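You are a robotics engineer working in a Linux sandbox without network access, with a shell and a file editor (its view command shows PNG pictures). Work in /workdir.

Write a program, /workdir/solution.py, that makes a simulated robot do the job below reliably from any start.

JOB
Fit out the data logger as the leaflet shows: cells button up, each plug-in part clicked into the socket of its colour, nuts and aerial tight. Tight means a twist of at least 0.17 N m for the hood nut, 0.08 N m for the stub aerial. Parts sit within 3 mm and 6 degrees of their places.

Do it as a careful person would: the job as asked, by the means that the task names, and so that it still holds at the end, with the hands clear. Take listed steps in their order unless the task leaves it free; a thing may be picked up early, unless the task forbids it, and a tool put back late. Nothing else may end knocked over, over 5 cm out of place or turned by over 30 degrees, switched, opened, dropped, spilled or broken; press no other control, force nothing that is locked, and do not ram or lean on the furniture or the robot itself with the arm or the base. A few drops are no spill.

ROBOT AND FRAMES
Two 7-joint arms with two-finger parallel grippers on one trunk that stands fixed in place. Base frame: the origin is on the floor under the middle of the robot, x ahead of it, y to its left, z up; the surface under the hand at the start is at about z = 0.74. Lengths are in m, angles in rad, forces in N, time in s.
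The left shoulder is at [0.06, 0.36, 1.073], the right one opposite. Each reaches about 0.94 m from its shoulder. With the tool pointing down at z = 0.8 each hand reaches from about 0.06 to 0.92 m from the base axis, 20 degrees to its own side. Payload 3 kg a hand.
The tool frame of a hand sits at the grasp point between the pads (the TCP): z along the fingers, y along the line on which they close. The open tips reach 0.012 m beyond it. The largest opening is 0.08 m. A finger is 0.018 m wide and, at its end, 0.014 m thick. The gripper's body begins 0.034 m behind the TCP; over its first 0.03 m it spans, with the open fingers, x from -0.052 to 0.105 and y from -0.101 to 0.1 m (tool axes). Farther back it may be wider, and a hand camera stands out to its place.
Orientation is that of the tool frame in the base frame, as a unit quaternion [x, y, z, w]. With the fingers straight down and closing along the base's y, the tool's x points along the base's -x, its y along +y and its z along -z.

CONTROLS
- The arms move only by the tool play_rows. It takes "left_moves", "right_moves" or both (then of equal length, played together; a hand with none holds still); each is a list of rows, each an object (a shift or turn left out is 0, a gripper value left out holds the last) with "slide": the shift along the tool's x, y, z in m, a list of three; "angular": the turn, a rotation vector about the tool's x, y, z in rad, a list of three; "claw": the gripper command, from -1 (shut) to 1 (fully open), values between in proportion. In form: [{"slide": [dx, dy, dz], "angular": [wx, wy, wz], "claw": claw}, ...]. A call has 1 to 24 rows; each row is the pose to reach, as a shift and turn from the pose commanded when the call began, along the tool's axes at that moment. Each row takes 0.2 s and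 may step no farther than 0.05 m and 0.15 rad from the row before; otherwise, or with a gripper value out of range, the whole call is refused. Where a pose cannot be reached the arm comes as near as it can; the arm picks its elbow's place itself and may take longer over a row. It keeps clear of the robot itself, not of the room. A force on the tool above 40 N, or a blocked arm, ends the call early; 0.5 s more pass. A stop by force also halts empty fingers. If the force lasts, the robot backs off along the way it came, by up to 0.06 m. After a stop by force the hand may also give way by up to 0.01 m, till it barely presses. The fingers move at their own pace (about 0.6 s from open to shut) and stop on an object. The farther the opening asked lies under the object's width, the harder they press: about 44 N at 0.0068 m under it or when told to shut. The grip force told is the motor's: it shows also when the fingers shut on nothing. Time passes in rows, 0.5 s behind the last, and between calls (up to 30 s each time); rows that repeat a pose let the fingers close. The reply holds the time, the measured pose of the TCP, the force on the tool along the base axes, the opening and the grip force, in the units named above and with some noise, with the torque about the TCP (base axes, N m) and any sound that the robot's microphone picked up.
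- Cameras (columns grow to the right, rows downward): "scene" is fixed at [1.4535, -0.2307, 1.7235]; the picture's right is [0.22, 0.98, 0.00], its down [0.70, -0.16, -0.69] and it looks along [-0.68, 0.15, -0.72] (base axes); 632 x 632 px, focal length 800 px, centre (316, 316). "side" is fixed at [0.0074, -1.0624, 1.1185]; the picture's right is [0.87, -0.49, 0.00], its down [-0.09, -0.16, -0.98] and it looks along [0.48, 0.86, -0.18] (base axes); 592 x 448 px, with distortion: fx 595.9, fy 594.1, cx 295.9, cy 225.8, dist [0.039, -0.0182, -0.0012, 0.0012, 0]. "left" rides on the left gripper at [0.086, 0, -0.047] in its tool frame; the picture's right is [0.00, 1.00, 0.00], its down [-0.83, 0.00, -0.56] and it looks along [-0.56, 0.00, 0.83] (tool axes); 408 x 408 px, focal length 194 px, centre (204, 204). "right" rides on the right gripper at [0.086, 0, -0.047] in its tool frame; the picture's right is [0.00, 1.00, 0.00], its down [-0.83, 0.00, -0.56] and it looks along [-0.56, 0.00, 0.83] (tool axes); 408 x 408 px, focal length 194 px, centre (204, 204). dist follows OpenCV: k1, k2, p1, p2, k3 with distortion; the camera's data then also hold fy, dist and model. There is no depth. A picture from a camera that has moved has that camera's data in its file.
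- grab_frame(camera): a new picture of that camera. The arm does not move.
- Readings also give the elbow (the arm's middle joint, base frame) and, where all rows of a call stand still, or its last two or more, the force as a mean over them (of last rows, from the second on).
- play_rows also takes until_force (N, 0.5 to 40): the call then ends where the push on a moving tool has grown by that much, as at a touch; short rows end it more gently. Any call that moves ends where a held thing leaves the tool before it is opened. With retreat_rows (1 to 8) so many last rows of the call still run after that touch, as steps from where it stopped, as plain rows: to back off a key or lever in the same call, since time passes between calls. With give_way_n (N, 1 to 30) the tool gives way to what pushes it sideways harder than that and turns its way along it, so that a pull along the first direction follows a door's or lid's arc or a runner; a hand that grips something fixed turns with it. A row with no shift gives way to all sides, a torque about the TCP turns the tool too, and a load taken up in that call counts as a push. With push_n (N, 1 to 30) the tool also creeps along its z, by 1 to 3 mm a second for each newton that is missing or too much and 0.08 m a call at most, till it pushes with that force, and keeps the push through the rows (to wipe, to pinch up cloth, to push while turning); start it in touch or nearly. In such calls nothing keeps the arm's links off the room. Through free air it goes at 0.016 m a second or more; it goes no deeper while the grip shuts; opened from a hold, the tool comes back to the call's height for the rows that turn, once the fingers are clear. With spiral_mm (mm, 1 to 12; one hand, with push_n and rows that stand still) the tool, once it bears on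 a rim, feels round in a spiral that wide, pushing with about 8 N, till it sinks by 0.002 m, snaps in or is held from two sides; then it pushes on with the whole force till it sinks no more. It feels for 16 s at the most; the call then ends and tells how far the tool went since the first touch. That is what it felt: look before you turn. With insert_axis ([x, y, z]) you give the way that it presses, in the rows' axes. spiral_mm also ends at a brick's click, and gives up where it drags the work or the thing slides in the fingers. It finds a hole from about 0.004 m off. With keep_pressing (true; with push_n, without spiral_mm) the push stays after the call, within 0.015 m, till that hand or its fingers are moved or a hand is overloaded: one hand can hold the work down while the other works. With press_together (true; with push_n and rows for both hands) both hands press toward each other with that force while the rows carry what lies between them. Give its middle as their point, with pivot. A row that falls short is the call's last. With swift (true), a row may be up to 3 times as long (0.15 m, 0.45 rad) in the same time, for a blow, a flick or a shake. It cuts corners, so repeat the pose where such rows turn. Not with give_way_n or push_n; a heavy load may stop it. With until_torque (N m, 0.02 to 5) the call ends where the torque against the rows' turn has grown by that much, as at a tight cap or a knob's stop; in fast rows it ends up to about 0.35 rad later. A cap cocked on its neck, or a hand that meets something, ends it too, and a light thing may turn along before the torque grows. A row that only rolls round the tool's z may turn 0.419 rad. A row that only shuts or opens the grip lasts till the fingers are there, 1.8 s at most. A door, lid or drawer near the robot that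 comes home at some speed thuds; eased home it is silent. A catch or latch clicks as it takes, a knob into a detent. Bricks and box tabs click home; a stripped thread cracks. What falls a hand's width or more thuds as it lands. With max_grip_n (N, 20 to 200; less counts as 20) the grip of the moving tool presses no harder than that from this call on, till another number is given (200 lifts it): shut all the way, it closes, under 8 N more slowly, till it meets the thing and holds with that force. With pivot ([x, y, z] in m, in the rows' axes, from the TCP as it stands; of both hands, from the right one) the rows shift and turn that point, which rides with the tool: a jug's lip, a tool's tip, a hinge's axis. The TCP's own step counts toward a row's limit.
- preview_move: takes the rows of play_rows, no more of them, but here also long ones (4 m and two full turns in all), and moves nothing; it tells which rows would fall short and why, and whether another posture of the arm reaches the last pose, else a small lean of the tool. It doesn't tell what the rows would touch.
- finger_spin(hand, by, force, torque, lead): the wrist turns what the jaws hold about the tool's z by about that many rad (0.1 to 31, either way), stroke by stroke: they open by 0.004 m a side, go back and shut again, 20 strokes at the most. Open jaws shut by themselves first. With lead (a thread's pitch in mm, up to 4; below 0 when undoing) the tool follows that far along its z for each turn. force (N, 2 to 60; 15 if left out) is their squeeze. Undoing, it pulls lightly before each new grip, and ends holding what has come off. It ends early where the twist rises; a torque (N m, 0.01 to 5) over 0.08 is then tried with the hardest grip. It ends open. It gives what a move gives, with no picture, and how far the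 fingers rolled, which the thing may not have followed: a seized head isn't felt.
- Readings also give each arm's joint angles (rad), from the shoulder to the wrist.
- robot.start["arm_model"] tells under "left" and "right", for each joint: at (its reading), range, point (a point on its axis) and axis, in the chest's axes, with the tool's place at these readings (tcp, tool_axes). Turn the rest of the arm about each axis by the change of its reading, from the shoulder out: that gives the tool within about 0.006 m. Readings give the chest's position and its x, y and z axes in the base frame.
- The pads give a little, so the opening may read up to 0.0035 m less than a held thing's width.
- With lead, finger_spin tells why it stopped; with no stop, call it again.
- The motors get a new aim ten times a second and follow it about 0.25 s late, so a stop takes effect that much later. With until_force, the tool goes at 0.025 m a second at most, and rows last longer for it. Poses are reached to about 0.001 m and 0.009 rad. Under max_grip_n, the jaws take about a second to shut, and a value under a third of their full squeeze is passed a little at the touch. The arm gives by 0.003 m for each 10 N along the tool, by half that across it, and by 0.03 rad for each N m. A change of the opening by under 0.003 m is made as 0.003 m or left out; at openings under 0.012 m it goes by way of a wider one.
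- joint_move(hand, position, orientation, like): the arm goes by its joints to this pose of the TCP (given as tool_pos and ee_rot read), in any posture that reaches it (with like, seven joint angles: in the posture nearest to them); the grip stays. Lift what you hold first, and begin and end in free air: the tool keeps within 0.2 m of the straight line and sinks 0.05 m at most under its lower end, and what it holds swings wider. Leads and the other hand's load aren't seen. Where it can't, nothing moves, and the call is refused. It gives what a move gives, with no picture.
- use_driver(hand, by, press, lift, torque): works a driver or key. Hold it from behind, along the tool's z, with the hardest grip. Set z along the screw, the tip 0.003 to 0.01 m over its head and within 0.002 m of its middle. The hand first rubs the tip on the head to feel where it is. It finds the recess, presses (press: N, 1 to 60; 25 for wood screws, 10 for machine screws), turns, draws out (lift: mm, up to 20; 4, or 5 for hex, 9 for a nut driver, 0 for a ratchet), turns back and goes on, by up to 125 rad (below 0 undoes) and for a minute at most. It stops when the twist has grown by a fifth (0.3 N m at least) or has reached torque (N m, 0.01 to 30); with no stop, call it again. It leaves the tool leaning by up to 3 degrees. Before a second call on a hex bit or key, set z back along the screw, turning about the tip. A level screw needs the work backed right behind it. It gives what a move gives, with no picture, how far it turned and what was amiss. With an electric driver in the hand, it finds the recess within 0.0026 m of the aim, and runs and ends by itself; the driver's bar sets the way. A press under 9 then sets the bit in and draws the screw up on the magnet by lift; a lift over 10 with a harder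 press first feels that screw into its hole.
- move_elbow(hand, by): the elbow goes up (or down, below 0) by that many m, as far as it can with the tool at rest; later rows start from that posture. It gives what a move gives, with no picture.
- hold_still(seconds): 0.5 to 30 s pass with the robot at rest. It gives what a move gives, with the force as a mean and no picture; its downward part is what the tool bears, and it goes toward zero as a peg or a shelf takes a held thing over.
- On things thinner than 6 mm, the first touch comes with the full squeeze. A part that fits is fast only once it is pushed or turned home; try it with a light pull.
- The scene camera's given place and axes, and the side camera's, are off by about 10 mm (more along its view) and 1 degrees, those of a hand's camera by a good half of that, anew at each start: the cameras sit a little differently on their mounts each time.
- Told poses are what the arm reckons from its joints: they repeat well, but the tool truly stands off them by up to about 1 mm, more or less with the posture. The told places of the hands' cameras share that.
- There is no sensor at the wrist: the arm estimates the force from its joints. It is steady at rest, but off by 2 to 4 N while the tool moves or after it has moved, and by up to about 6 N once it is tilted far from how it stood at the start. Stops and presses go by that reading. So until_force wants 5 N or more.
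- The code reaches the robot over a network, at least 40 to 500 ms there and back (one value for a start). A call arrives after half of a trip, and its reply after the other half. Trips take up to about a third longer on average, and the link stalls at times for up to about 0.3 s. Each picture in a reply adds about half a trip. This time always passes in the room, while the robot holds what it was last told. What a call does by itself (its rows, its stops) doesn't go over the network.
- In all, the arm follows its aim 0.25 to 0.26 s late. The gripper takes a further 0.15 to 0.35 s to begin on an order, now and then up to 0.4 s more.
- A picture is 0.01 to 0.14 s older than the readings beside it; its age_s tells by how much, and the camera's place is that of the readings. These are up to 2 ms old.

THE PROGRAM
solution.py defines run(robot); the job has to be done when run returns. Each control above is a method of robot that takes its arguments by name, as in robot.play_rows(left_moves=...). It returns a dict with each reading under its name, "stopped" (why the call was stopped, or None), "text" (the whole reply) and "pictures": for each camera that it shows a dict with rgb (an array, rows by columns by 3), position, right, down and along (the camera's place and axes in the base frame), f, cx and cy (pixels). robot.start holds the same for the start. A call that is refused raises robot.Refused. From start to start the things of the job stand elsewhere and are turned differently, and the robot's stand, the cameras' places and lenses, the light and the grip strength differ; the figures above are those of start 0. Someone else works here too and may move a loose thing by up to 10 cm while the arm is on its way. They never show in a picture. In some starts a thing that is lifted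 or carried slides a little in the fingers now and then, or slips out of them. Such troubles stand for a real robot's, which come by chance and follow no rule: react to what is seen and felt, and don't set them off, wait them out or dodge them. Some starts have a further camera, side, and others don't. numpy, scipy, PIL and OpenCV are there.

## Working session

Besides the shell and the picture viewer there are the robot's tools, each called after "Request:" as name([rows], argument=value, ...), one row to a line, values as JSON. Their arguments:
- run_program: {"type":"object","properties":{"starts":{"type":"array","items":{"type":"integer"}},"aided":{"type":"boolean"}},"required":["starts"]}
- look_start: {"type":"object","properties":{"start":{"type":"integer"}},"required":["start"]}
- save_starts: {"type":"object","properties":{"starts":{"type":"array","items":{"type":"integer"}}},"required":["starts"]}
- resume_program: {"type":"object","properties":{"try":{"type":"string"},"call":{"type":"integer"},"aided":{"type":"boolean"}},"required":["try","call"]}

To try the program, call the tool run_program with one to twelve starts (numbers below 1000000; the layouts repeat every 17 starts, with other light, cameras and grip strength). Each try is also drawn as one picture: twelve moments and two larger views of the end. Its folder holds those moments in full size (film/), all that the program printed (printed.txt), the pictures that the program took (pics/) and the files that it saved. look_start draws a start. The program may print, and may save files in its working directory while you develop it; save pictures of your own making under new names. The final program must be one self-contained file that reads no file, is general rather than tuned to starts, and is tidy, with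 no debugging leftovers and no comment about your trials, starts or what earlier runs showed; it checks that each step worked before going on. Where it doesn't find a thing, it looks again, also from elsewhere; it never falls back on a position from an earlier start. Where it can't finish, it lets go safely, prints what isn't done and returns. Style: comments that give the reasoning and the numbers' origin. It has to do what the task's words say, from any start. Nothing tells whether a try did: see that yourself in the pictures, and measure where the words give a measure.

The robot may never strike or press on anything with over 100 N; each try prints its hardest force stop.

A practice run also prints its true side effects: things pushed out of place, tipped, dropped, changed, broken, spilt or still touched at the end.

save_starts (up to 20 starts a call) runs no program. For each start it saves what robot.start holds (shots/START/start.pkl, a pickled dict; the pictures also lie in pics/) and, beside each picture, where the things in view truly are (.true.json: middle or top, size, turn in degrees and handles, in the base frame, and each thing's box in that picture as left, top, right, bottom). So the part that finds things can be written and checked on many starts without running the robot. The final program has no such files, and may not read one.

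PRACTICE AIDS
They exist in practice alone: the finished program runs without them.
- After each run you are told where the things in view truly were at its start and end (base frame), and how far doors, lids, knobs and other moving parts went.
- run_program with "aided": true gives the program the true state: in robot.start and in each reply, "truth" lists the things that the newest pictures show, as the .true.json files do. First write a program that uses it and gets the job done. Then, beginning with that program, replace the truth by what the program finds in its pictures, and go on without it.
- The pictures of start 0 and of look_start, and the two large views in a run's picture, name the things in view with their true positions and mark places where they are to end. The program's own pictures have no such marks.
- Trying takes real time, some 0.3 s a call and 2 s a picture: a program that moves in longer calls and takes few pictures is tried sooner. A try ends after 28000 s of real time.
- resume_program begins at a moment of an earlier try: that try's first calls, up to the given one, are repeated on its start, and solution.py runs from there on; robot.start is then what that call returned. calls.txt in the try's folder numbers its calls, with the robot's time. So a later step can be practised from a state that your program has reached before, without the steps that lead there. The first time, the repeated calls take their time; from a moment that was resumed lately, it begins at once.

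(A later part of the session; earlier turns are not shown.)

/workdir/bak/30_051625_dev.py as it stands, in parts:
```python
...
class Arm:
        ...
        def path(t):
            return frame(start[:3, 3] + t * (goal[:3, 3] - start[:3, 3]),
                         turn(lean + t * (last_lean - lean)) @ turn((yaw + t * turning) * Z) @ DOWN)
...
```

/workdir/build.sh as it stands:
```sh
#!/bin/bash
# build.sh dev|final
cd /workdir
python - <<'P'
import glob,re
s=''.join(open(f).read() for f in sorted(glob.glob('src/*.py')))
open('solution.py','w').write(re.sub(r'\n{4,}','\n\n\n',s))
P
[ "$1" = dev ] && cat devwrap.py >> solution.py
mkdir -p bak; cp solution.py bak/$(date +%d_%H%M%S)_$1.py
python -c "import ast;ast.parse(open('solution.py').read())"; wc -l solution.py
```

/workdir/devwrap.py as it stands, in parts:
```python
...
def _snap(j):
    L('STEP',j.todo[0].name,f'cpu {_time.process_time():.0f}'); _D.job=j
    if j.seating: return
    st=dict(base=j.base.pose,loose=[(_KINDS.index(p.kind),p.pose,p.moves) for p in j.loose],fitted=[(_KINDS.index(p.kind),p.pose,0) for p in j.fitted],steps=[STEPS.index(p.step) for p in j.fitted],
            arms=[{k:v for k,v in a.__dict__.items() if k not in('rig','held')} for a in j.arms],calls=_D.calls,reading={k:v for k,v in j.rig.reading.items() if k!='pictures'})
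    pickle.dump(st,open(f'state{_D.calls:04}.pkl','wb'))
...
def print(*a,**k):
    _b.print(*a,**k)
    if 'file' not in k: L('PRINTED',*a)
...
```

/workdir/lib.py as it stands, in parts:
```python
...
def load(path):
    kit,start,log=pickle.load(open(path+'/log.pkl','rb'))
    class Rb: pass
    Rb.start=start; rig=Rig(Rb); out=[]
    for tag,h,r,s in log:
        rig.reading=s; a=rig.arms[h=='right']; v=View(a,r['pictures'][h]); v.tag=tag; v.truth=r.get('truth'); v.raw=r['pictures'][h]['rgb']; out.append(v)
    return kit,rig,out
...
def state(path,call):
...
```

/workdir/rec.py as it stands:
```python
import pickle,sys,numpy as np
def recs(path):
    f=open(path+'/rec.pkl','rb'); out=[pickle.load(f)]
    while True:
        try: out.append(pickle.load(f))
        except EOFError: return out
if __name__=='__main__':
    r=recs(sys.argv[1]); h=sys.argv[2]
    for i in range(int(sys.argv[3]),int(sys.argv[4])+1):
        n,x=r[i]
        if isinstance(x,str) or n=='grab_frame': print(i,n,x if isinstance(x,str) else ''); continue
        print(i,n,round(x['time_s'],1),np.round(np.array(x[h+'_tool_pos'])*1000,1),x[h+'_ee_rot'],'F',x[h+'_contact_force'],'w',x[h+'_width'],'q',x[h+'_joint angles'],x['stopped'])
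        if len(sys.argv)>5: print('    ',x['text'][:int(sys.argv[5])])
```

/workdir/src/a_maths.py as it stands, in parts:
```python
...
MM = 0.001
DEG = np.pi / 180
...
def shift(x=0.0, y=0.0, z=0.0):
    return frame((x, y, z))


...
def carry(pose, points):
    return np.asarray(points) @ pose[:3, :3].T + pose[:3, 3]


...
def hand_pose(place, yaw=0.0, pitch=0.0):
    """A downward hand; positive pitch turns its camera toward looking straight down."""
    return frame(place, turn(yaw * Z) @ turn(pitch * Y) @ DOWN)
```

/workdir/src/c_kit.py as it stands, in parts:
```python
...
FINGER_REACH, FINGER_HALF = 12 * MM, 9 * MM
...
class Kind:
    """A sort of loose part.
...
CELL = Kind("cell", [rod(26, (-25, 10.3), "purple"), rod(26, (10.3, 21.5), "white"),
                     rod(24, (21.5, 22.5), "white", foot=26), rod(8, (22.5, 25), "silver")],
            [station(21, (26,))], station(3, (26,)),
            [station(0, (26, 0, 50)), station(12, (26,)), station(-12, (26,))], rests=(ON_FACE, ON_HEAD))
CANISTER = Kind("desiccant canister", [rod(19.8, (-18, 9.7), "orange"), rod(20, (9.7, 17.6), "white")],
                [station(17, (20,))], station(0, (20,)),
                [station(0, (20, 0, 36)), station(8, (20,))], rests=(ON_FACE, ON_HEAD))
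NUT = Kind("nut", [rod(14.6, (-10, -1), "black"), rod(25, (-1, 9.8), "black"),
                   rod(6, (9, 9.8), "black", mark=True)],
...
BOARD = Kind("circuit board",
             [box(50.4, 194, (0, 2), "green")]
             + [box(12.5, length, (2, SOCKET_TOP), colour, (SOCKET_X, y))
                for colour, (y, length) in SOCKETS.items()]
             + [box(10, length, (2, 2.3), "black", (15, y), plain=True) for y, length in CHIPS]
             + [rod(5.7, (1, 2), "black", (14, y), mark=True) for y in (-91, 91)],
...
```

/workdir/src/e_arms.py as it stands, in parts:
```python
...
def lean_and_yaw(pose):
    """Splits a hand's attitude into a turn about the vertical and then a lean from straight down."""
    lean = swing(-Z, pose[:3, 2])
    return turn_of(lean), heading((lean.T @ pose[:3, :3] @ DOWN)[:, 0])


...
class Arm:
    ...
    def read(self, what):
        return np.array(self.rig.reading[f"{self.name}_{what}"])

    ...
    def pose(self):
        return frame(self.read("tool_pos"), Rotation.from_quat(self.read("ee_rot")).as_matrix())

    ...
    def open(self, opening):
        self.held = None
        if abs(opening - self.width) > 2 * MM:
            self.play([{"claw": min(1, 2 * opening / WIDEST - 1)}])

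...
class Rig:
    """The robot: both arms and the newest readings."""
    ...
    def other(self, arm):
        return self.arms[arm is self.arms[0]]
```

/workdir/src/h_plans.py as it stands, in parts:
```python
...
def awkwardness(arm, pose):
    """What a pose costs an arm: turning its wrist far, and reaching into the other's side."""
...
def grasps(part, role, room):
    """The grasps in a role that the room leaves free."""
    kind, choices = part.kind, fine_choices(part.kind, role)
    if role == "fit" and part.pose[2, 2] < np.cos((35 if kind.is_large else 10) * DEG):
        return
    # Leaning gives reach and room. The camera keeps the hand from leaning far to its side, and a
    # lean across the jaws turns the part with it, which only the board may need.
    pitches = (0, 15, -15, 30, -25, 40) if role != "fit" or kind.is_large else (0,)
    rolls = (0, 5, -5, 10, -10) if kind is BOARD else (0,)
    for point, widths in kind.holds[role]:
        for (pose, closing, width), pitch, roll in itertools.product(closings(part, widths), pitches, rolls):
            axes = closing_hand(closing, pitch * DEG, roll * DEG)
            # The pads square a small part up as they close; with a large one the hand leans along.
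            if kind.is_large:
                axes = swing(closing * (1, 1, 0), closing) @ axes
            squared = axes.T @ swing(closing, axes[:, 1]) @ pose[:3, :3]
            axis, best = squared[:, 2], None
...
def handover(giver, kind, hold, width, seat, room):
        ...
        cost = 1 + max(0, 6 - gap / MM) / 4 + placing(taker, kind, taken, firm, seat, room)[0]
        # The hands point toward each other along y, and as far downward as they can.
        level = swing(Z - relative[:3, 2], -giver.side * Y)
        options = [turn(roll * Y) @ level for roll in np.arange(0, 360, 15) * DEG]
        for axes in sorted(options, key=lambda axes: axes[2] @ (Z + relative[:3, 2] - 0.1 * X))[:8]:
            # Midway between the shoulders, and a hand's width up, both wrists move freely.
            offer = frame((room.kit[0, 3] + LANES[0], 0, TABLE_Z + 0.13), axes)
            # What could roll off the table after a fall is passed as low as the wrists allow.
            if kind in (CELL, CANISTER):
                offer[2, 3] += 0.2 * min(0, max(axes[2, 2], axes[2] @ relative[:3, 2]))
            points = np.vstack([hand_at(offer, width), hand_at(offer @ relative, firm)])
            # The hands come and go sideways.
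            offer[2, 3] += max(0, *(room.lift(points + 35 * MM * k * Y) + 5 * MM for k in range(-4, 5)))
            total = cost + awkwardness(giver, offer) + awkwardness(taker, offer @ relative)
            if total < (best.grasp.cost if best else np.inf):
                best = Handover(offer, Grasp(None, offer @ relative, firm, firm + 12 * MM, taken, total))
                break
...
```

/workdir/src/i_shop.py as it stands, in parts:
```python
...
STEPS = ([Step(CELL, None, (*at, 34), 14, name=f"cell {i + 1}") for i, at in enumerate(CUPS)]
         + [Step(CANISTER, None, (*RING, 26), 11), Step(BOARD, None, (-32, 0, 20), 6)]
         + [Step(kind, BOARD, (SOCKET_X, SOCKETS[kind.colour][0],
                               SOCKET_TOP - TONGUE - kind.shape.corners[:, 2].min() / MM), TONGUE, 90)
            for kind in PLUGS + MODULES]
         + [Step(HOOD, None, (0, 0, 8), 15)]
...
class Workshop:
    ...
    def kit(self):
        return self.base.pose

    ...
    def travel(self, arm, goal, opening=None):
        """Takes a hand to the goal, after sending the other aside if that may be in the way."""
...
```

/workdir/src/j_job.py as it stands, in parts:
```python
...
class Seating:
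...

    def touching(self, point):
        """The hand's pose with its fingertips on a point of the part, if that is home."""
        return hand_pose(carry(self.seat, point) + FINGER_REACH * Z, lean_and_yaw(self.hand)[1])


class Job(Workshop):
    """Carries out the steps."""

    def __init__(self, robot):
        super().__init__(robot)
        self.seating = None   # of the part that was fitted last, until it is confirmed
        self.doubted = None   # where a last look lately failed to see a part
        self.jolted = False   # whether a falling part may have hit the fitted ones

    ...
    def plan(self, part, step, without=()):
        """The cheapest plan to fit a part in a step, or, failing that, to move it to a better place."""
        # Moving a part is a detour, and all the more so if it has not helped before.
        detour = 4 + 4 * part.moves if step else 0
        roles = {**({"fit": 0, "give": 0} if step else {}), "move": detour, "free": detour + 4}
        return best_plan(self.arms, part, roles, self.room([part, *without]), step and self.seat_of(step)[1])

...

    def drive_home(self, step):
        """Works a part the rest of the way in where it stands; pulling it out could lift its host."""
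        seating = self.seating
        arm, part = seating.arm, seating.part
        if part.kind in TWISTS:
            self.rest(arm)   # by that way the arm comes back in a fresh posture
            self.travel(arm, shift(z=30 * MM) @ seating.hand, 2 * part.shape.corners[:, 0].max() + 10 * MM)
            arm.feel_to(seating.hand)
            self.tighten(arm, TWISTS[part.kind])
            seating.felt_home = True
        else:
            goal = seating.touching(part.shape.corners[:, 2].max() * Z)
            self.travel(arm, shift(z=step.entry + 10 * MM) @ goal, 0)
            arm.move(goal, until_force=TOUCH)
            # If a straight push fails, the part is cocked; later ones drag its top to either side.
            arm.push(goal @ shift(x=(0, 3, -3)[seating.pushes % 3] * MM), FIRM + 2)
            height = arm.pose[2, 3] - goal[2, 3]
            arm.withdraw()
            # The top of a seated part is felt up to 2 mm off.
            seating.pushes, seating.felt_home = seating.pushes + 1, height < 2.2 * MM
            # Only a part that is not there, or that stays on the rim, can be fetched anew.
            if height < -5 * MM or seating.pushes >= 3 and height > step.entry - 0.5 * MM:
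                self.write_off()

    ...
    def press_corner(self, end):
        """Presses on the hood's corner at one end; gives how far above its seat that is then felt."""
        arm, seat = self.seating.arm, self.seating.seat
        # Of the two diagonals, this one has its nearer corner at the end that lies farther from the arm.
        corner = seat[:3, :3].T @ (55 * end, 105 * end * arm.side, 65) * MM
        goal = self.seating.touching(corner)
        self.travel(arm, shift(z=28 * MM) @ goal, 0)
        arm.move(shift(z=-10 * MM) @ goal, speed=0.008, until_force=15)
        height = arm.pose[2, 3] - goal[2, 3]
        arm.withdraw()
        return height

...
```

```bash
cd /workdir; cat lib.py | head -70; for r in runs/028_start112 runs/028_start125 runs/028_start129 runs/020_start63 runs/020_start66; do grep -A7 -E "pick cell right move .* lean (15|30|40)" $r/log.txt | grep -E "pick|track" | cut -c1-150; done | head -60
```

```text
# offline helpers: loads src/*.py into this namespace
import glob,pickle,time,sys
for _f in sorted(glob.glob('/workdir/src/*.py')): exec(compile(open(_f).read(),_f,'exec'))
np.set_printoptions(precision=2,suppress=True,linewidth=170)
def load(path):
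    kit,start,log=pickle.load(open(path+'/log.pkl','rb'))
    class Rb: pass
    Rb.start=start; rig=Rig(Rb); out=[]
    for tag,h,r,s in log:
        rig.reading=s; a=rig.arms[h=='right']; v=View(a,r['pictures'][h]); v.tag=tag; v.truth=r.get('truth'); v.raw=r['pictures'][h]['rgb']; out.append(v)
    return kit,rig,out
def draw(v,things,sc=3,crop=None,flip=True):
    im=cv2.resize(v.raw[:,:,::-1],None,fx=sc,fy=sc,interpolation=cv2.INTER_CUBIC).copy()
    for t in things:
        i,_=t.shape.visible_edges(carry(inverse(t.pose),v.eye))
        for p in v.project(carry(t.pose,t.shape.points[i])):
            if abs(p).max()<2000: cv2.circle(im,tuple(np.round((p+0.5)*sc-0.5).astype(int)),1 if sc>2.5 else 0,(0,255,0),-1)
    if crop is not None:
        c=v.project(crop[0]); r=crop[1]*v.f/np.linalg.norm(crop[0]-v.eye)
        im=cv2.getRectSubPix(im,(int(2*r*sc),int(2*r*sc)),tuple(np.clip(c,0,407)*sc))
    return im[::-1,::-1] if flip else im
def tile(ims,cols,size,name='v/a.png',tags=None):
    o=[]
    for i,im in enumerate(ims):
        k=min(size/im.shape[1],size/im.shape[0]); r=cv2.resize(im,None,fx=k,fy=k,interpolation=cv2.INTER_AREA if k<1 else cv2.INTER_LINEAR)[:size,:size]
        if r.ndim==2: r=np.dstack([r]*3)
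        c=np.zeros((size,size,3),np.uint8); c[:r.shape[0],:r.shape[1]]=r
        if tags: cv2.putText(c,str(tags[i]),(3,14),0,0.45,(0,255,255),1)
        o.append(c)
    while len(o)%cols: o.append(o[0]*0)
    cv2.imwrite('/workdir/'+name,np.vstack([np.hstack(o[i:i+cols]) for i in range(0,len(o),cols)]))
def calibrated(n,run='009'):
    import os
    kit,rig,vs=load(f'/workdir/runs/{run}_start{n}')
    f=f'/workdir/v/cal_{run}_{n}.pkl'
    if not os.path.exists(f):
        out=[]
        for a in rig.arms:
            mine=[v for v in vs if v.arm is a and v.tag in('start','base','hood','survey')]
            bv=[v for v in mine if v.tag=='base']
            rough_mount(a,mine); base=Thing(BASE,max([rough_kit(v) for v in bv],key=lambda f:f[0])[1])
            print(fit_mount(a,base,bv)); out.append((a.mount,base.pose))
        pickle.dump(out,open(f,'wb'))
    out=pickle.load(open(f,'rb'))
    for a,o in zip(rig.arms,out): a.mount=o[0]
    rig.kit=out[0][1]
    return kit,rig,vs
KN={'lithium cell':CELL,'desiccant canister':CANISTER,'blade fuse':MODULES[2],'memory module':MODULES[1],'radio module':MODULES[0],'hood nut':NUT,'circuit board':BOARD,'logger hood':HOOD}
def truths(truth):
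    out=[];k=3
    for t in truth:
        if t['name']=='terminal plug': out.append((PLUGS[k],t)); k-=1
        elif t['name'] in KN: out.append((KN[t['name']],t))
    return out
def compare(p,truth):
    c=[t for k,t in truths(truth) if k is p.kind]
    if not c: return f'{p.name[:8]:8} {p.pose[:3,3]*1000} tilt {angle_between(p.pose[:3,2],Z)/DEG:.0f}'
    mid=carry(p.pose,p.shape.middle)
    t=min(c,key=lambda t:np.linalg.norm(t['centre']-mid))
    dy=(heading(p.pose[:,0])/DEG-t['yaw']+90)%180-90
    return f"{p.name[:8]:8} {(mid-t['centre'])*1000} tilt {angle_between(p.pose[:3,2],Z)/DEG:.0f}/{t['tilt']} dyaw {dy:.0f}"
def errors(p,truth):
    c=[t for k,t in truths(truth) if k is p.kind]
    if not c: return None
    mid=carry(p.pose,p.shape.middle)
    t=min(c,key=lambda t:np.linalg.norm(t['centre']-mid))
    tilt=angle_between(p.pose[:3,2],Z)/DEG
    return np.linalg.norm(mid-t['centre'])*1000,abs(tilt-t['tilt'])
def show(p,truth,lim=(2.5,9)):
    e=errors(p,truth)
[ 519.4 c296 p69]   pick cell right move cost 4.5/0.5 yaw 36 lean 15 w 26/35 at [800.1 -49.6 790.3]
[ 530.1 c302 p70]    track cell moved [-0.7  0.2 -0.1  0.  -0.  -0.8] q 0.54  ERR [-1.   0.1  0.3] tilt 0/0
[ 544.8 c311 p71]    track cell moved [-1.3  0.1  1.3  0.3 -0.3 -0.1] q 0.56  ERR [-1.3 -0.6  0.3] tilt 1/1
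[ 544.8 c311 p71]    track cell moved [-1.3  0.1  1.3  0.4 -0.5 -0.1] q 0.56  ERR [-1.3 -0.6  0.4] tilt 1/1
[ 624.9 c360 p80]   pick cell right move cost 4.8/0.5 yaw 30 lean 15 w 26/35 at [ 873.2 -165.1  780. ]
[ 633.0 c364 p81]    track cell moved [-0.4  0.1 -0.1  0.  -0.  -2.9] q 0.59  ERR [-0.5  0.4  0. ] tilt 0/0
[ 649.3 c373 p82]    track cell moved [-1.   0.2  1.2 -0.  -0.3  0. ] q 0.57  ERR [-1.6 -0.5  0.2] tilt 0/0
[ 649.3 c373 p82]    track cell moved [-0.9  0.1  1.1 -0.  -0.6  0. ] q 0.58  ERR [-1.5 -0.5  0.2] tilt 0/0
[ 673.0 c388 p85]   pick cell left fit cost 0.0/0.0 yaw -53 lean 0 w 26/35 at [471.8  61.4 786.8]
[ 231.2 c147 p40]   pick cell right move cost 4.5/0.5 yaw 30 lean 15 w 26/35 at [ 837.4 -154.1  789.9]
[ 238.2 c151 p41]    track cell moved [ 0.1  0.7 -0.   0.  -0.   0. ] q 0.52  ERR [ 0.1 -0.1 -0.1] tilt 0/0
[ 251.7 c160 p42]    track cell moved [-1.1  0.2  0.7 -0.1 -0.2  0. ] q 0.53  ERR [-0.2 -0.6 -0.4] tilt 0/0
[ 251.7 c160 p42]    track cell moved [-1.1  0.2  0.7 -0.1 -0.4  0. ] q 0.53  ERR [-0.2 -0.6 -0.4] tilt 0/0
[ 326.1 c209 p51]   pick cell right move cost 4.8/0.5 yaw 12 lean 15 w 26/35 at [ 888.3 -273.1  780.2]
[ 336.4 c214 p52]    track cell moved [-0.3  0.7 -0.2  0.  -0.   0.8] q 0.59  ERR [-0.2 -0.3  0.1] tilt 0/0
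[ 351.6 c223 p53]    track cell moved [-1.3  0.1 -0.   0.1 -0.3 -0. ] q 0.50  ERR [-0.8 -1.2 -0.3] tilt 0/0
[ 351.6 c223 p53]    track cell moved [-1.3  0.1 -0.1  0.1 -0.6 -0. ] q 0.51  ERR [-0.7 -1.2 -0.3] tilt 0/0
[ 439.0 c263 p58]   pick cell right move cost 4.5/0.5 yaw 42 lean 15 w 26/35 at [800.7 -49.7 790.6]
[ 448.6 c269 p59]    track cell moved [-1.  -0.   0.2  0.  -0.  -0.8] q 0.51  ERR [-0.7 -0.2  0.8] tilt 0/0
[ 462.4 c278 p60]    track cell moved [-1.   0.1  1.2  0.2 -0.3 -0.1] q 0.54  ERR [-0.2 -0.8 -0.3] tilt 1/0
[ 462.4 c278 p60]    track cell moved [-1.   0.1  1.2  0.2 -0.7 -0.1] q 0.54  ERR [-0.1 -0.7 -0.2] tilt 1/0
[ 486.6 c293 p63]   pick cell left fit cost 0.1/0.0 yaw -66 lean 0 w 26/35 at [471.4  61.6 786.5]
[ 537.9 c327 p69]   pick cell right move cost 4.8/0.5 yaw 27 lean 15 w 26/35 at [ 873.5 -165.4  780.6]
[ 545.4 c331 p70]    track cell moved [-0.6  0.2 -0.1  0.  -0.1 -1. ] q 0.53  ERR [-0.5  0.1  0.6] tilt 0/0
[ 561.0 c340 p71]    track cell moved [-0.9  0.2 -0.2 -0.1 -0.1  0. ] q 0.59  ERR [-0.4 -1.1  0.8] tilt 0/1
[ 561.0 c340 p71]    track cell moved [-0.9  0.2 -0.3 -0.1 -0.3  0. ] q 0.59  ERR [-0.4 -1.1  0.8] tilt 1/1
[ 324.2 c169 p42]   pick cell right move cost 4.5/0.5 yaw 20 lean 15 w 26/35 at [ 844.8 -238.2  777.4]
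[ 334.0 c174 p43]    track cell moved [ 0.5  0.1 -0.2  0.  -0.  -0.4] q 0.52  ERR [ 0.   0.1 -0.6] tilt 0/0
[ 349.1 c183 p44]    track cell moved [-1.  -0.  -0.3  0.1 -0.  -0. ] q 0.56  ERR [-0.6 -0.1  0.4] tilt 0/0
[ 349.1 c183 p44]    track cell moved [-0.9 -0.  -0.4  0.1 -0.1 -0. ] q 0.56  ERR [-0.6 -0.1  0.4] tilt 0/0
[ 428.3 c228 p53]   pick cell right move cost 4.6/0.5 yaw 23 lean 15 w 26/35 at [ 879.1 -307.   790.1]
[ 437.3 c232 p54]    track cell moved [-0.6 -0.2 -0.2 -0.  -0.  -0.6] q 0.56  ERR [-0.9  0.1 -0.1] tilt 0/0
[ 515.2 c280 p66]   pick cell right move cost 4.6/0.5 yaw 30 lean 15 w 26/35 at [ 864.  -180.5  790.1]
[ 523.9 c284 p67]    track cell moved [-0.2  0.4 -0.2  0.  -0.  -0.1] q 0.54  ERR [-0.6  0.3 -0. ] tilt 0/0
[ 541.3 c293 p68]    track cell moved [-1.   0.1  1.4 -0.5 -0.1  0.2] q 0.56  ERR [-0.7 -0.7 -0.3] tilt 1/1
[ 541.3 c293 p68]    track cell moved [-1.   0.1  1.4 -0.6 -0.1  0.2] q 0.57  ERR [-0.7 -0.7 -0.3] tilt 1/1
[ 618.6 c340 p77]   pick cell right move cost 4.8/0.5 yaw 154 lean 15 w 26/35 at [ 857.7 -239.1  765.2]
[ 630.0 c344 p78]    track cell moved [ 0.1 -0.5 -0.  -0.  -0.   0.4] q 0.47  ERR [ 0.6 -0.7 -0.7] tilt 90/90
[ 646.5 c352 p79]    track cell moved [-0.9  0.   1.1 -0.   0.3  0.2] q 0.38  ERR [ 0.2 -0.  -0.7] tilt 90/90
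[ 646.5 c352 p79]    track cell moved [-0.8  0.   1.2 -0.   0.5  0.2] q 0.38  ERR [ 0.2  0.  -0.7] tilt 90/90
[ 669.1 c366 p82]   pick cell right give cost 1.6/0.0 yaw 45 lean 0 w 26/35 at [418.1 -95.4 755.4]
[ 392.7 c220 p51]   pick cell right move cost 4.5/0.5 yaw 46 lean 15 w 26/35 at [802.  -53.2 789. ]
[ 401.7 c224 p52]    track cell moved [-0.1  0.2  0.   0.  -0.  -0.4] q 0.53  ERR [-0.5  0.5 -0.9] tilt 0/0
[ 415.1 c233 p53]    track cell moved [-0.2  0.2  1.  -0.1 -0.1  0. ] q 0.53  ERR [-1.4 -1.3 -0.6] tilt 0/1
[ 415.1 c233 p53]    track cell moved [-0.2  0.2  0.9 -0.1 -0.3  0. ] q 0.53  ERR [-1.4 -1.3 -0.5] tilt 0/1
[ 489.6 c280 p62]   pick cell right move cost 9.1/4.9 yaw 168 lean 40 w 26/35 at [ 876.4 -196.4  755.2]
[ 496.8 c284 p63]    track cell moved [-0.3 -0.3  0.1 -0.   0.   0.6] q 0.58  ERR [-0.4 -0.  -2. ] tilt 90/90
[ 511.4 c293 p64]    track cell moved [ 0.2 -0.1  0.3  0.1 -0.1 -0.2] q 0.56  ERR [ 0.6 -0.1 -0.5] tilt 90/92
[ 511.4 c293 p64]    track cell moved [-0.5 -0.1  0.4  0.1 -2.4 -0.2] q 0.57  ERR [ 0.2 -0.2 -1. ] tilt 92/92
[ 532.5 c308 p67]   pick cell left give cost 1.7/0.0 yaw 15 lean 0 w 26/35 at [464.   59.1 754.8]
```

```bash
cd /workdir; sed -n 70,140p lib.py; ls runs/028_start112 | head -30
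```

```text
    e=errors(p,truth)
    if e is None or e[0]>lim[0] or e[1]>lim[1] or p.quality<0.3: print('   ',compare(p,truth),round(p.quality,2))
from rec import recs
def replay(path,upto=10**9):
    """views of a dev run, by call number; mounts from the first state file"""
    import os
    r=recs(path)
    class Rb: start=r[0]
    rig=Rig(Rb); st=pickle.load(open(sorted(glob.glob(path+'/state*.pkl'))[0],'rb'))
    for a,d in zip(rig.arms,st['arms']): a.mount=d['mount']; a.light=d['light']
    out={}
    for i,(n,x) in enumerate(r[1:upto+1],1):
        if isinstance(x,str): continue
        if n=='grab_frame':
            (h,p),=x['pictures'].items(); p={**p,'rgb':cv2.imdecode(p['rgb'],1)}
            v=View(rig.arms[h=='right'],p); v.raw=p['rgb']; v.truth=x.get('truth'); v.call=i; out[i]=v
        else: rig.reading=x
    rig.kit=st['base']
    return rig,out
def state(path,call):
    f=[f for f in sorted(glob.glob(path+'/state*.pkl')) if int(f[-8:-4])<=call][-1]
    st=pickle.load(open(f,'rb')); K=[s.kind for s in STEPS]
    w=Job.__new__(Job); w.base=Thing(BASE,st['base']); w.gone=[]; w.phantoms=[]; w.failures=[]; w.seating=w.doubted=None
    def mk(i,p,m): q=Part(K[i],p); q.moves=m; return q
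    w.loose=[mk(*x[:3]) for x in st['loose']]; w.fitted=[mk(*x[:3]) for x in st['fitted']]; w.jolted=False
    for p,i in zip(w.fitted,st.get('steps',range(17))): p.step=STEPS[i]
    return w
calls.txt
film
film.png
log.txt
pics
printed.txt
rec.pkl
solution.py
state0077.pkl
state0151.pkl
state0177.pkl
state0225.pkl
state0253.pkl
state0285.pkl
state0315.pkl
state0347.pkl
state0377.pkl
state0409.pkl
state0441.pkl
state0482.pkl
state0511.pkl
state0556.pkl
state0586.pkl
state0631.pkl
state0679.pkl
state0729.pkl
state0758.pkl
state0805.pkl
state0854.pkl
state0894.pkl
```

```bash
cd /workdir; cat > t50.py <<'P'
# plans for cells/canister in saved states
from lib import *
from multiprocessing import Pool
def one(path):
    r=recs(path)
    class Rb: start=r[0]
    out=[]; seen=set()
    for f in sorted(glob.glob(path+'/state*.pkl')):
        st=pickle.load(open(f,'rb')); n=len(st['fitted'])
        if n>4: break
        if n in seen: continue
        seen.add(n)
        w=state(path,int(f[-8:-4])); w.rig=Rig(Rb); w.arms=w.rig.arms
        step=STEPS[n]; parts=[p for p in w.loose if p.kind is step.kind]
        if not parts: continue
        t=time.time(); plans=[w.plan(p,step) for p in parts]; p=min(plans,key=lambda p:p.cost)
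        if not p.arm: out.append('NONE'); continue
        l,y=lean_and_yaw(p.grasp.pose)
        out.append(f"{p.arm.name[0].upper()}:{p.role}:{np.linalg.norm(l)/DEG:.0f}:{p.cost:.1f}{'u' if p.grasp.part.pose[2,2]>0.9 else 'l'}({time.time()-t:.0f}s)")
    return f"{path[5:]:13} {np.round(w.kit[:2,3],2)} "+' '.join(out)
if __name__=='__main__':
    with Pool(4) as P:
        for l in P.imap(one,sorted(glob.glob('runs/020_*')+glob.glob('runs/028_*'))): print(l,flush=True)
P
nproc; OMP_NUM_THREADS=1 python t50.py
python - <<'P'
p='src/h_plans.py'
s=open(p).read()
s=s.replace('''    # lean across the jaws turns the part with it, which only the board may need.
    pitches = (0, 15, -15, 30, -25, 40) if role != "fit" or kind.is_large else (0,)
''','''    # lean across the jaws turns the part with it, which only the board may need. What has to be
    # clicked or screwed home is held straight.
    pitches = (0, 15, -15, 30, -25, 40) if role != "fit" or kind.is_large or kind in ROLLERS else (0,)
''')
s=s.replace("if kind in (CELL, CANISTER):","if kind in ROLLERS:")
open(p,'w').write(s)
p='src/c_kit.py'
s=open(p).read()
s=s.replace('''NUT = Kind("nut",''','''ROLLERS = CELL, CANISTER   # they merely stand in their seats, and roll far once they fall
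NUT = Kind("nut",''')
open(p,'w').write(s)
P
echo; OMP_NUM_THREADS=1 python t50.py; grep -n "CELL, CANISTER" src/*.py
```

```text
2
020_start51   [0.61 0.09] L:fit:0:0.2u(7s) R:fit:0:0.5u(4s) R:fit:0:0.3u(3s) R:free:13:11.5l(3s) R:fit:0:0.0u(0s)
020_start56   [0.61 0.09] R:fit:0:1.0u(4s) R:fit:0:0.5u(3s) R:fit:0:0.6u(3s) R:move:15:4.5u(3s) R:fit:0:0.0u(0s)
020_start58   [ 0.61 -0.06] R:fit:0:0.1u(2s) R:fit:0:0.0u(1s) R:fit:0:0.0u(1s) R:give:0:2.1l(1s) R:give:0:2.5l(1s)
020_start60   [0.61 0.04] R:fit:0:0.5u(2s) R:fit:0:0.2u(1s) R:fit:0:0.0u(0s) R:fit:0:0.0u(0s) R:give:0:3.0l(1s)
020_start62   [0.61 0.09] R:fit:0:1.0u(5s) R:fit:0:0.5u(4s) R:fit:0:0.3u(3s) R:move:15:4.5u(3s) R:fit:0:0.0u(0s)
020_start63   [0.71 0.04] R:move:0:4.0u(12s) R:move:15:4.5u(9s) R:move:15:4.6u(6s) R:move:15:4.8l(1s) R:fit:0:0.1u(0s)
020_start64   [ 0.66 -0.01] R:fit:0:0.2u(4s) R:fit:0:0.0u(4s) R:fit:0:0.1u(4s) R:move:15:4.7u(3s) R:fit:0:0.0u(0s)
020_start66   [0.66 0.09] R:move:0:4.0u(13s) R:move:0:4.2u(11s) R:move:15:4.5u(7s) R:move:40:8.6l(3s) R:fit:0:0.0u(1s)
028_start108  [ 0.66 -0.01] R:fit:0:0.2u(7s) R:fit:0:0.0u(7s) R:move:15:4.5u(7s) R:move:15:4.8u(3s) R:fit:0:0.1u(0s)
028_start112  [0.66 0.09] R:give:15:3.2l(10s) R:move:0:4.1u(10s) R:move:15:4.5u(7s) R:move:15:4.8u(3s) R:fit:0:0.0u(0s)
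028_start125  [ 0.66 -0.01] R:fit:0:0.2u(7s) R:fit:0:0.0u(6s) R:move:15:4.5u(6s) R:move:15:4.8u(3s) R:fit:0:0.1u(0s)
028_start126  [ 0.61 -0.06] R:fit:0:0.1u(2s) R:fit:0:0.0u(2s) R:fit:0:0.0u(1s) R:give:0:2.4l(1s) R:give:0:2.5l(1s)
028_start127  [ 0.61 -0.01] R:fit:0:0.2u(3s) R:fit:0:0.0u(3s) R:fit:0:0.1u(3s) R:give:0:1.8l(2s) R:fit:0:0.0u(0s)
028_start128  [0.61 0.04] R:fit:0:0.5u(1s) R:fit:0:0.2u(1s) R:fit:0:0.0u(1s) R:fit:0:0.0u(0s) R:give:0:2.3l(1s)
028_start129  [0.66 0.09] R:give:15:3.2l(7s) R:move:0:4.0u(5s) R:move:15:4.5u(3s) R:move:15:4.8u(2s) R:fit:0:0.0u(0s)
028_start130  [0.61 0.09] R:fit:0:1.0u(3s) R:fit:0:0.5u(2s) R:move:15:4.8u(2s) R:move:0:4.6l(0s) R:fit:0:0.0u(0s)

020_start51   [0.61 0.09] L:fit:0:0.2u(9s) R:fit:0:0.5u(5s) R:fit:0:0.3u(4s) R:free:13:11.5l(4s) R:fit:0:0.0u(1s)
020_start56   [0.61 0.09] L:fit:15:0.7u(5s) R:fit:0:0.5u(2s) R:fit:0:0.6u(1s) R:fit:15:0.6u(0s) R:fit:0:0.0u(1s)
020_start58   [ 0.61 -0.06] R:fit:0:0.1u(3s) R:fit:0:0.0u(2s) R:fit:0:0.0u(1s) R:give:0:2.1l(1s) R:give:0:2.5l(1s)
020_start60   [0.61 0.04] R:fit:0:0.5u(3s) R:fit:0:0.2u(1s) R:fit:0:0.0u(1s) R:fit:0:0.0u(0s) R:give:0:3.0l(1s)
020_start62   [0.61 0.09] L:fit:15:0.5u(5s) R:fit:0:0.5u(3s) R:fit:0:0.3u(1s) R:fit:15:0.7u(1s) R:fit:0:0.0u(1s)
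020_start63   [0.71 0.04] R:fit:25:1.6u(7s) R:fit:15:0.9u(3s) R:fit:15:0.7u(2s) R:move:15:4.8l(1s) R:fit:0:0.1u(0s)
020_start64   [ 0.66 -0.01] R:fit:0:0.2u(2s) R:fit:0:0.0u(2s) R:fit:0:0.1u(1s) R:fit:15:0.8u(0s) R:fit:0:0.0u(1s)
020_start66   [0.66 0.09] L:fit:25:1.3u(11s) R:fit:15:1.0u(6s) R:fit:15:0.9u(5s) R:move:40:8.6l(4s) R:fit:0:0.0u(1s)
028_start108  [ 0.66 -0.01] R:fit:0:0.2u(2s) R:fit:0:0.0u(1s) R:fit:15:0.7u(1s) R:fit:15:0.9u(1s) R:fit:0:0.1u(0s)
028_start112  [0.66 0.09] L:fit:15:0.7u(6s) L:fit:15:0.9u(4s) R:fit:15:0.9u(2s) R:fit:15:0.9u(1s) R:fit:0:0.0u(1s)
028_start125  [ 0.66 -0.01] R:fit:0:0.2u(2s) R:fit:0:0.0u(1s) R:fit:15:0.6u(1s) R:fit:15:0.9u(0s) R:fit:0:0.1u(1s)
028_start126  [ 0.61 -0.06] R:fit:0:0.1u(3s) R:fit:0:0.0u(2s) R:fit:0:0.0u(2s) R:give:0:2.4l(1s) R:give:0:2.5l(1s)
028_start127  [ 0.61 -0.01] R:fit:0:0.2u(4s) R:fit:0:0.0u(4s) R:fit:0:0.1u(3s) R:give:0:1.8l(3s) R:fit:0:0.0u(1s)
028_start128  [0.61 0.04] R:fit:0:0.5u(3s) R:fit:0:0.2u(2s) R:fit:0:0.0u(1s) R:fit:0:0.0u(0s) R:give:0:2.3l(1s)
028_start129  [0.66 0.09] L:fit:15:0.6u(5s) L:fit:15:0.9u(3s) R:fit:15:0.9u(1s) R:fit:15:0.9u(0s) R:fit:0:0.0u(0s)
028_start130  [0.61 0.09] L:fit:15:0.5u(4s) R:fit:0:0.5u(1s) R:fit:15:0.9u(0s) R:move:0:4.6l(0s) R:fit:0:0.0u(0s)
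src/c_kit.py:135:ROLLERS = CELL, CANISTER   # they merely stand in their seats, and roll far once they fall
src/g_search.py:337:            if part.kind in (CELL, CANISTER):   # their white caps may look just like the table
src/j_job.py:99:        used = [part for part in self.loose if part.kind in (CELL, CANISTER, BOARD)]
src/j_job.py:432:        for part in [part for part in self.fitted if part.kind in (CELL, CANISTER) and not covered]:
```

```bash
cd /workdir; python - <<'P'
import re
for p in ('src/g_search.py','src/j_job.py'):
    s=open(p).read()
    s=s.replace("in (CELL, CANISTER, BOARD)","in (*ROLLERS, BOARD)").replace("in (CELL, CANISTER)","in ROLLERS")
    open(p,'w').write(s)
p='src/j_job.py'
s=open(p).read()
old=s[s.index('    def touching(self, point):'):s.index('class Job(Workshop):')]
s=s.replace(old,'\n')
s=s.replace('''    def drive_home(self, step):
''','''    def poise(self, point, above):
        """Brings shut fingers over a point of the last part; gives the arm, and its pose in touch with it."""
        seating = self.seating
        goal = hand_pose(carry(seating.seat, point) + FINGER_REACH * Z, lean_and_yaw(seating.hand)[1])
        # The hand that fitted the part may have reached so far only by leaning.
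        arm = seating.arm if awkwardness(seating.arm, goal) < np.inf else self.rig.other(seating.arm)
        self.travel(arm, shift(z=above) @ goal, 0)
        return arm, goal

    def drive_home(self, step):
''')
s=s.replace('''            goal = seating.touching(part.shape.corners[:, 2].max() * Z)
            self.travel(arm, shift(z=step.entry + 10 * MM) @ goal, 0)
''','''            arm, goal = self.poise(part.shape.corners[:, 2].max() * Z, step.entry + 10 * MM)
''')
s=s.replace('''        arm, seat = self.seating.arm, self.seating.seat
        # Of the two diagonals, this one has its nearer corner at the end that lies farther from the arm.
        corner = seat[:3, :3].T @ (55 * end, 105 * end * arm.side, 65) * MM
        goal = self.seating.touching(corner)
        self.travel(arm, shift(z=28 * MM) @ goal, 0)
''','''        side, seat = self.seating.arm.side, self.seating.seat
        # Of the two diagonals, this one has its nearer corner at the end that lies farther from the arm.
        arm, goal = self.poise(seat[:3, :3].T @ (55 * end, 105 * end * side, 65) * MM, 28 * MM)
''')
open(p,'w').write(s)
p='devwrap.py'
s=open(p).read()
s=s.replace("    if j.seating: return\n","    if j.seating: return\n    if os.path.exists('/workdir/stop.txt') and len(j.fitted)>=int(open('/workdir/stop.txt').read()): raise KeyboardInterrupt\n")
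open(p,'w').write(s)
P
python chk.py; sed -n 8,24p src/j_job.py; echo 5 > stop.txt; ./build.sh dev
```

```text
undefined set()
attrs? set()
once []
long 0
FIRM = 28


class Seating:
    """A part that stands in its seat but is not known to be home, and how it got there."""

    def __init__(self, arm, seat, clicks):
        self.arm, self.part, self.seat, self.clicks = arm, arm.held, seat, clicks
        self.hand = seat @ inverse(arm.hold)
        self.pushes = 0   # with the shut fingers, since it was let go
        self.felt_home = False


class Job(Workshop):
    """Carries out the steps."""

    def __init__(self, robot):
2494 solution.py
```

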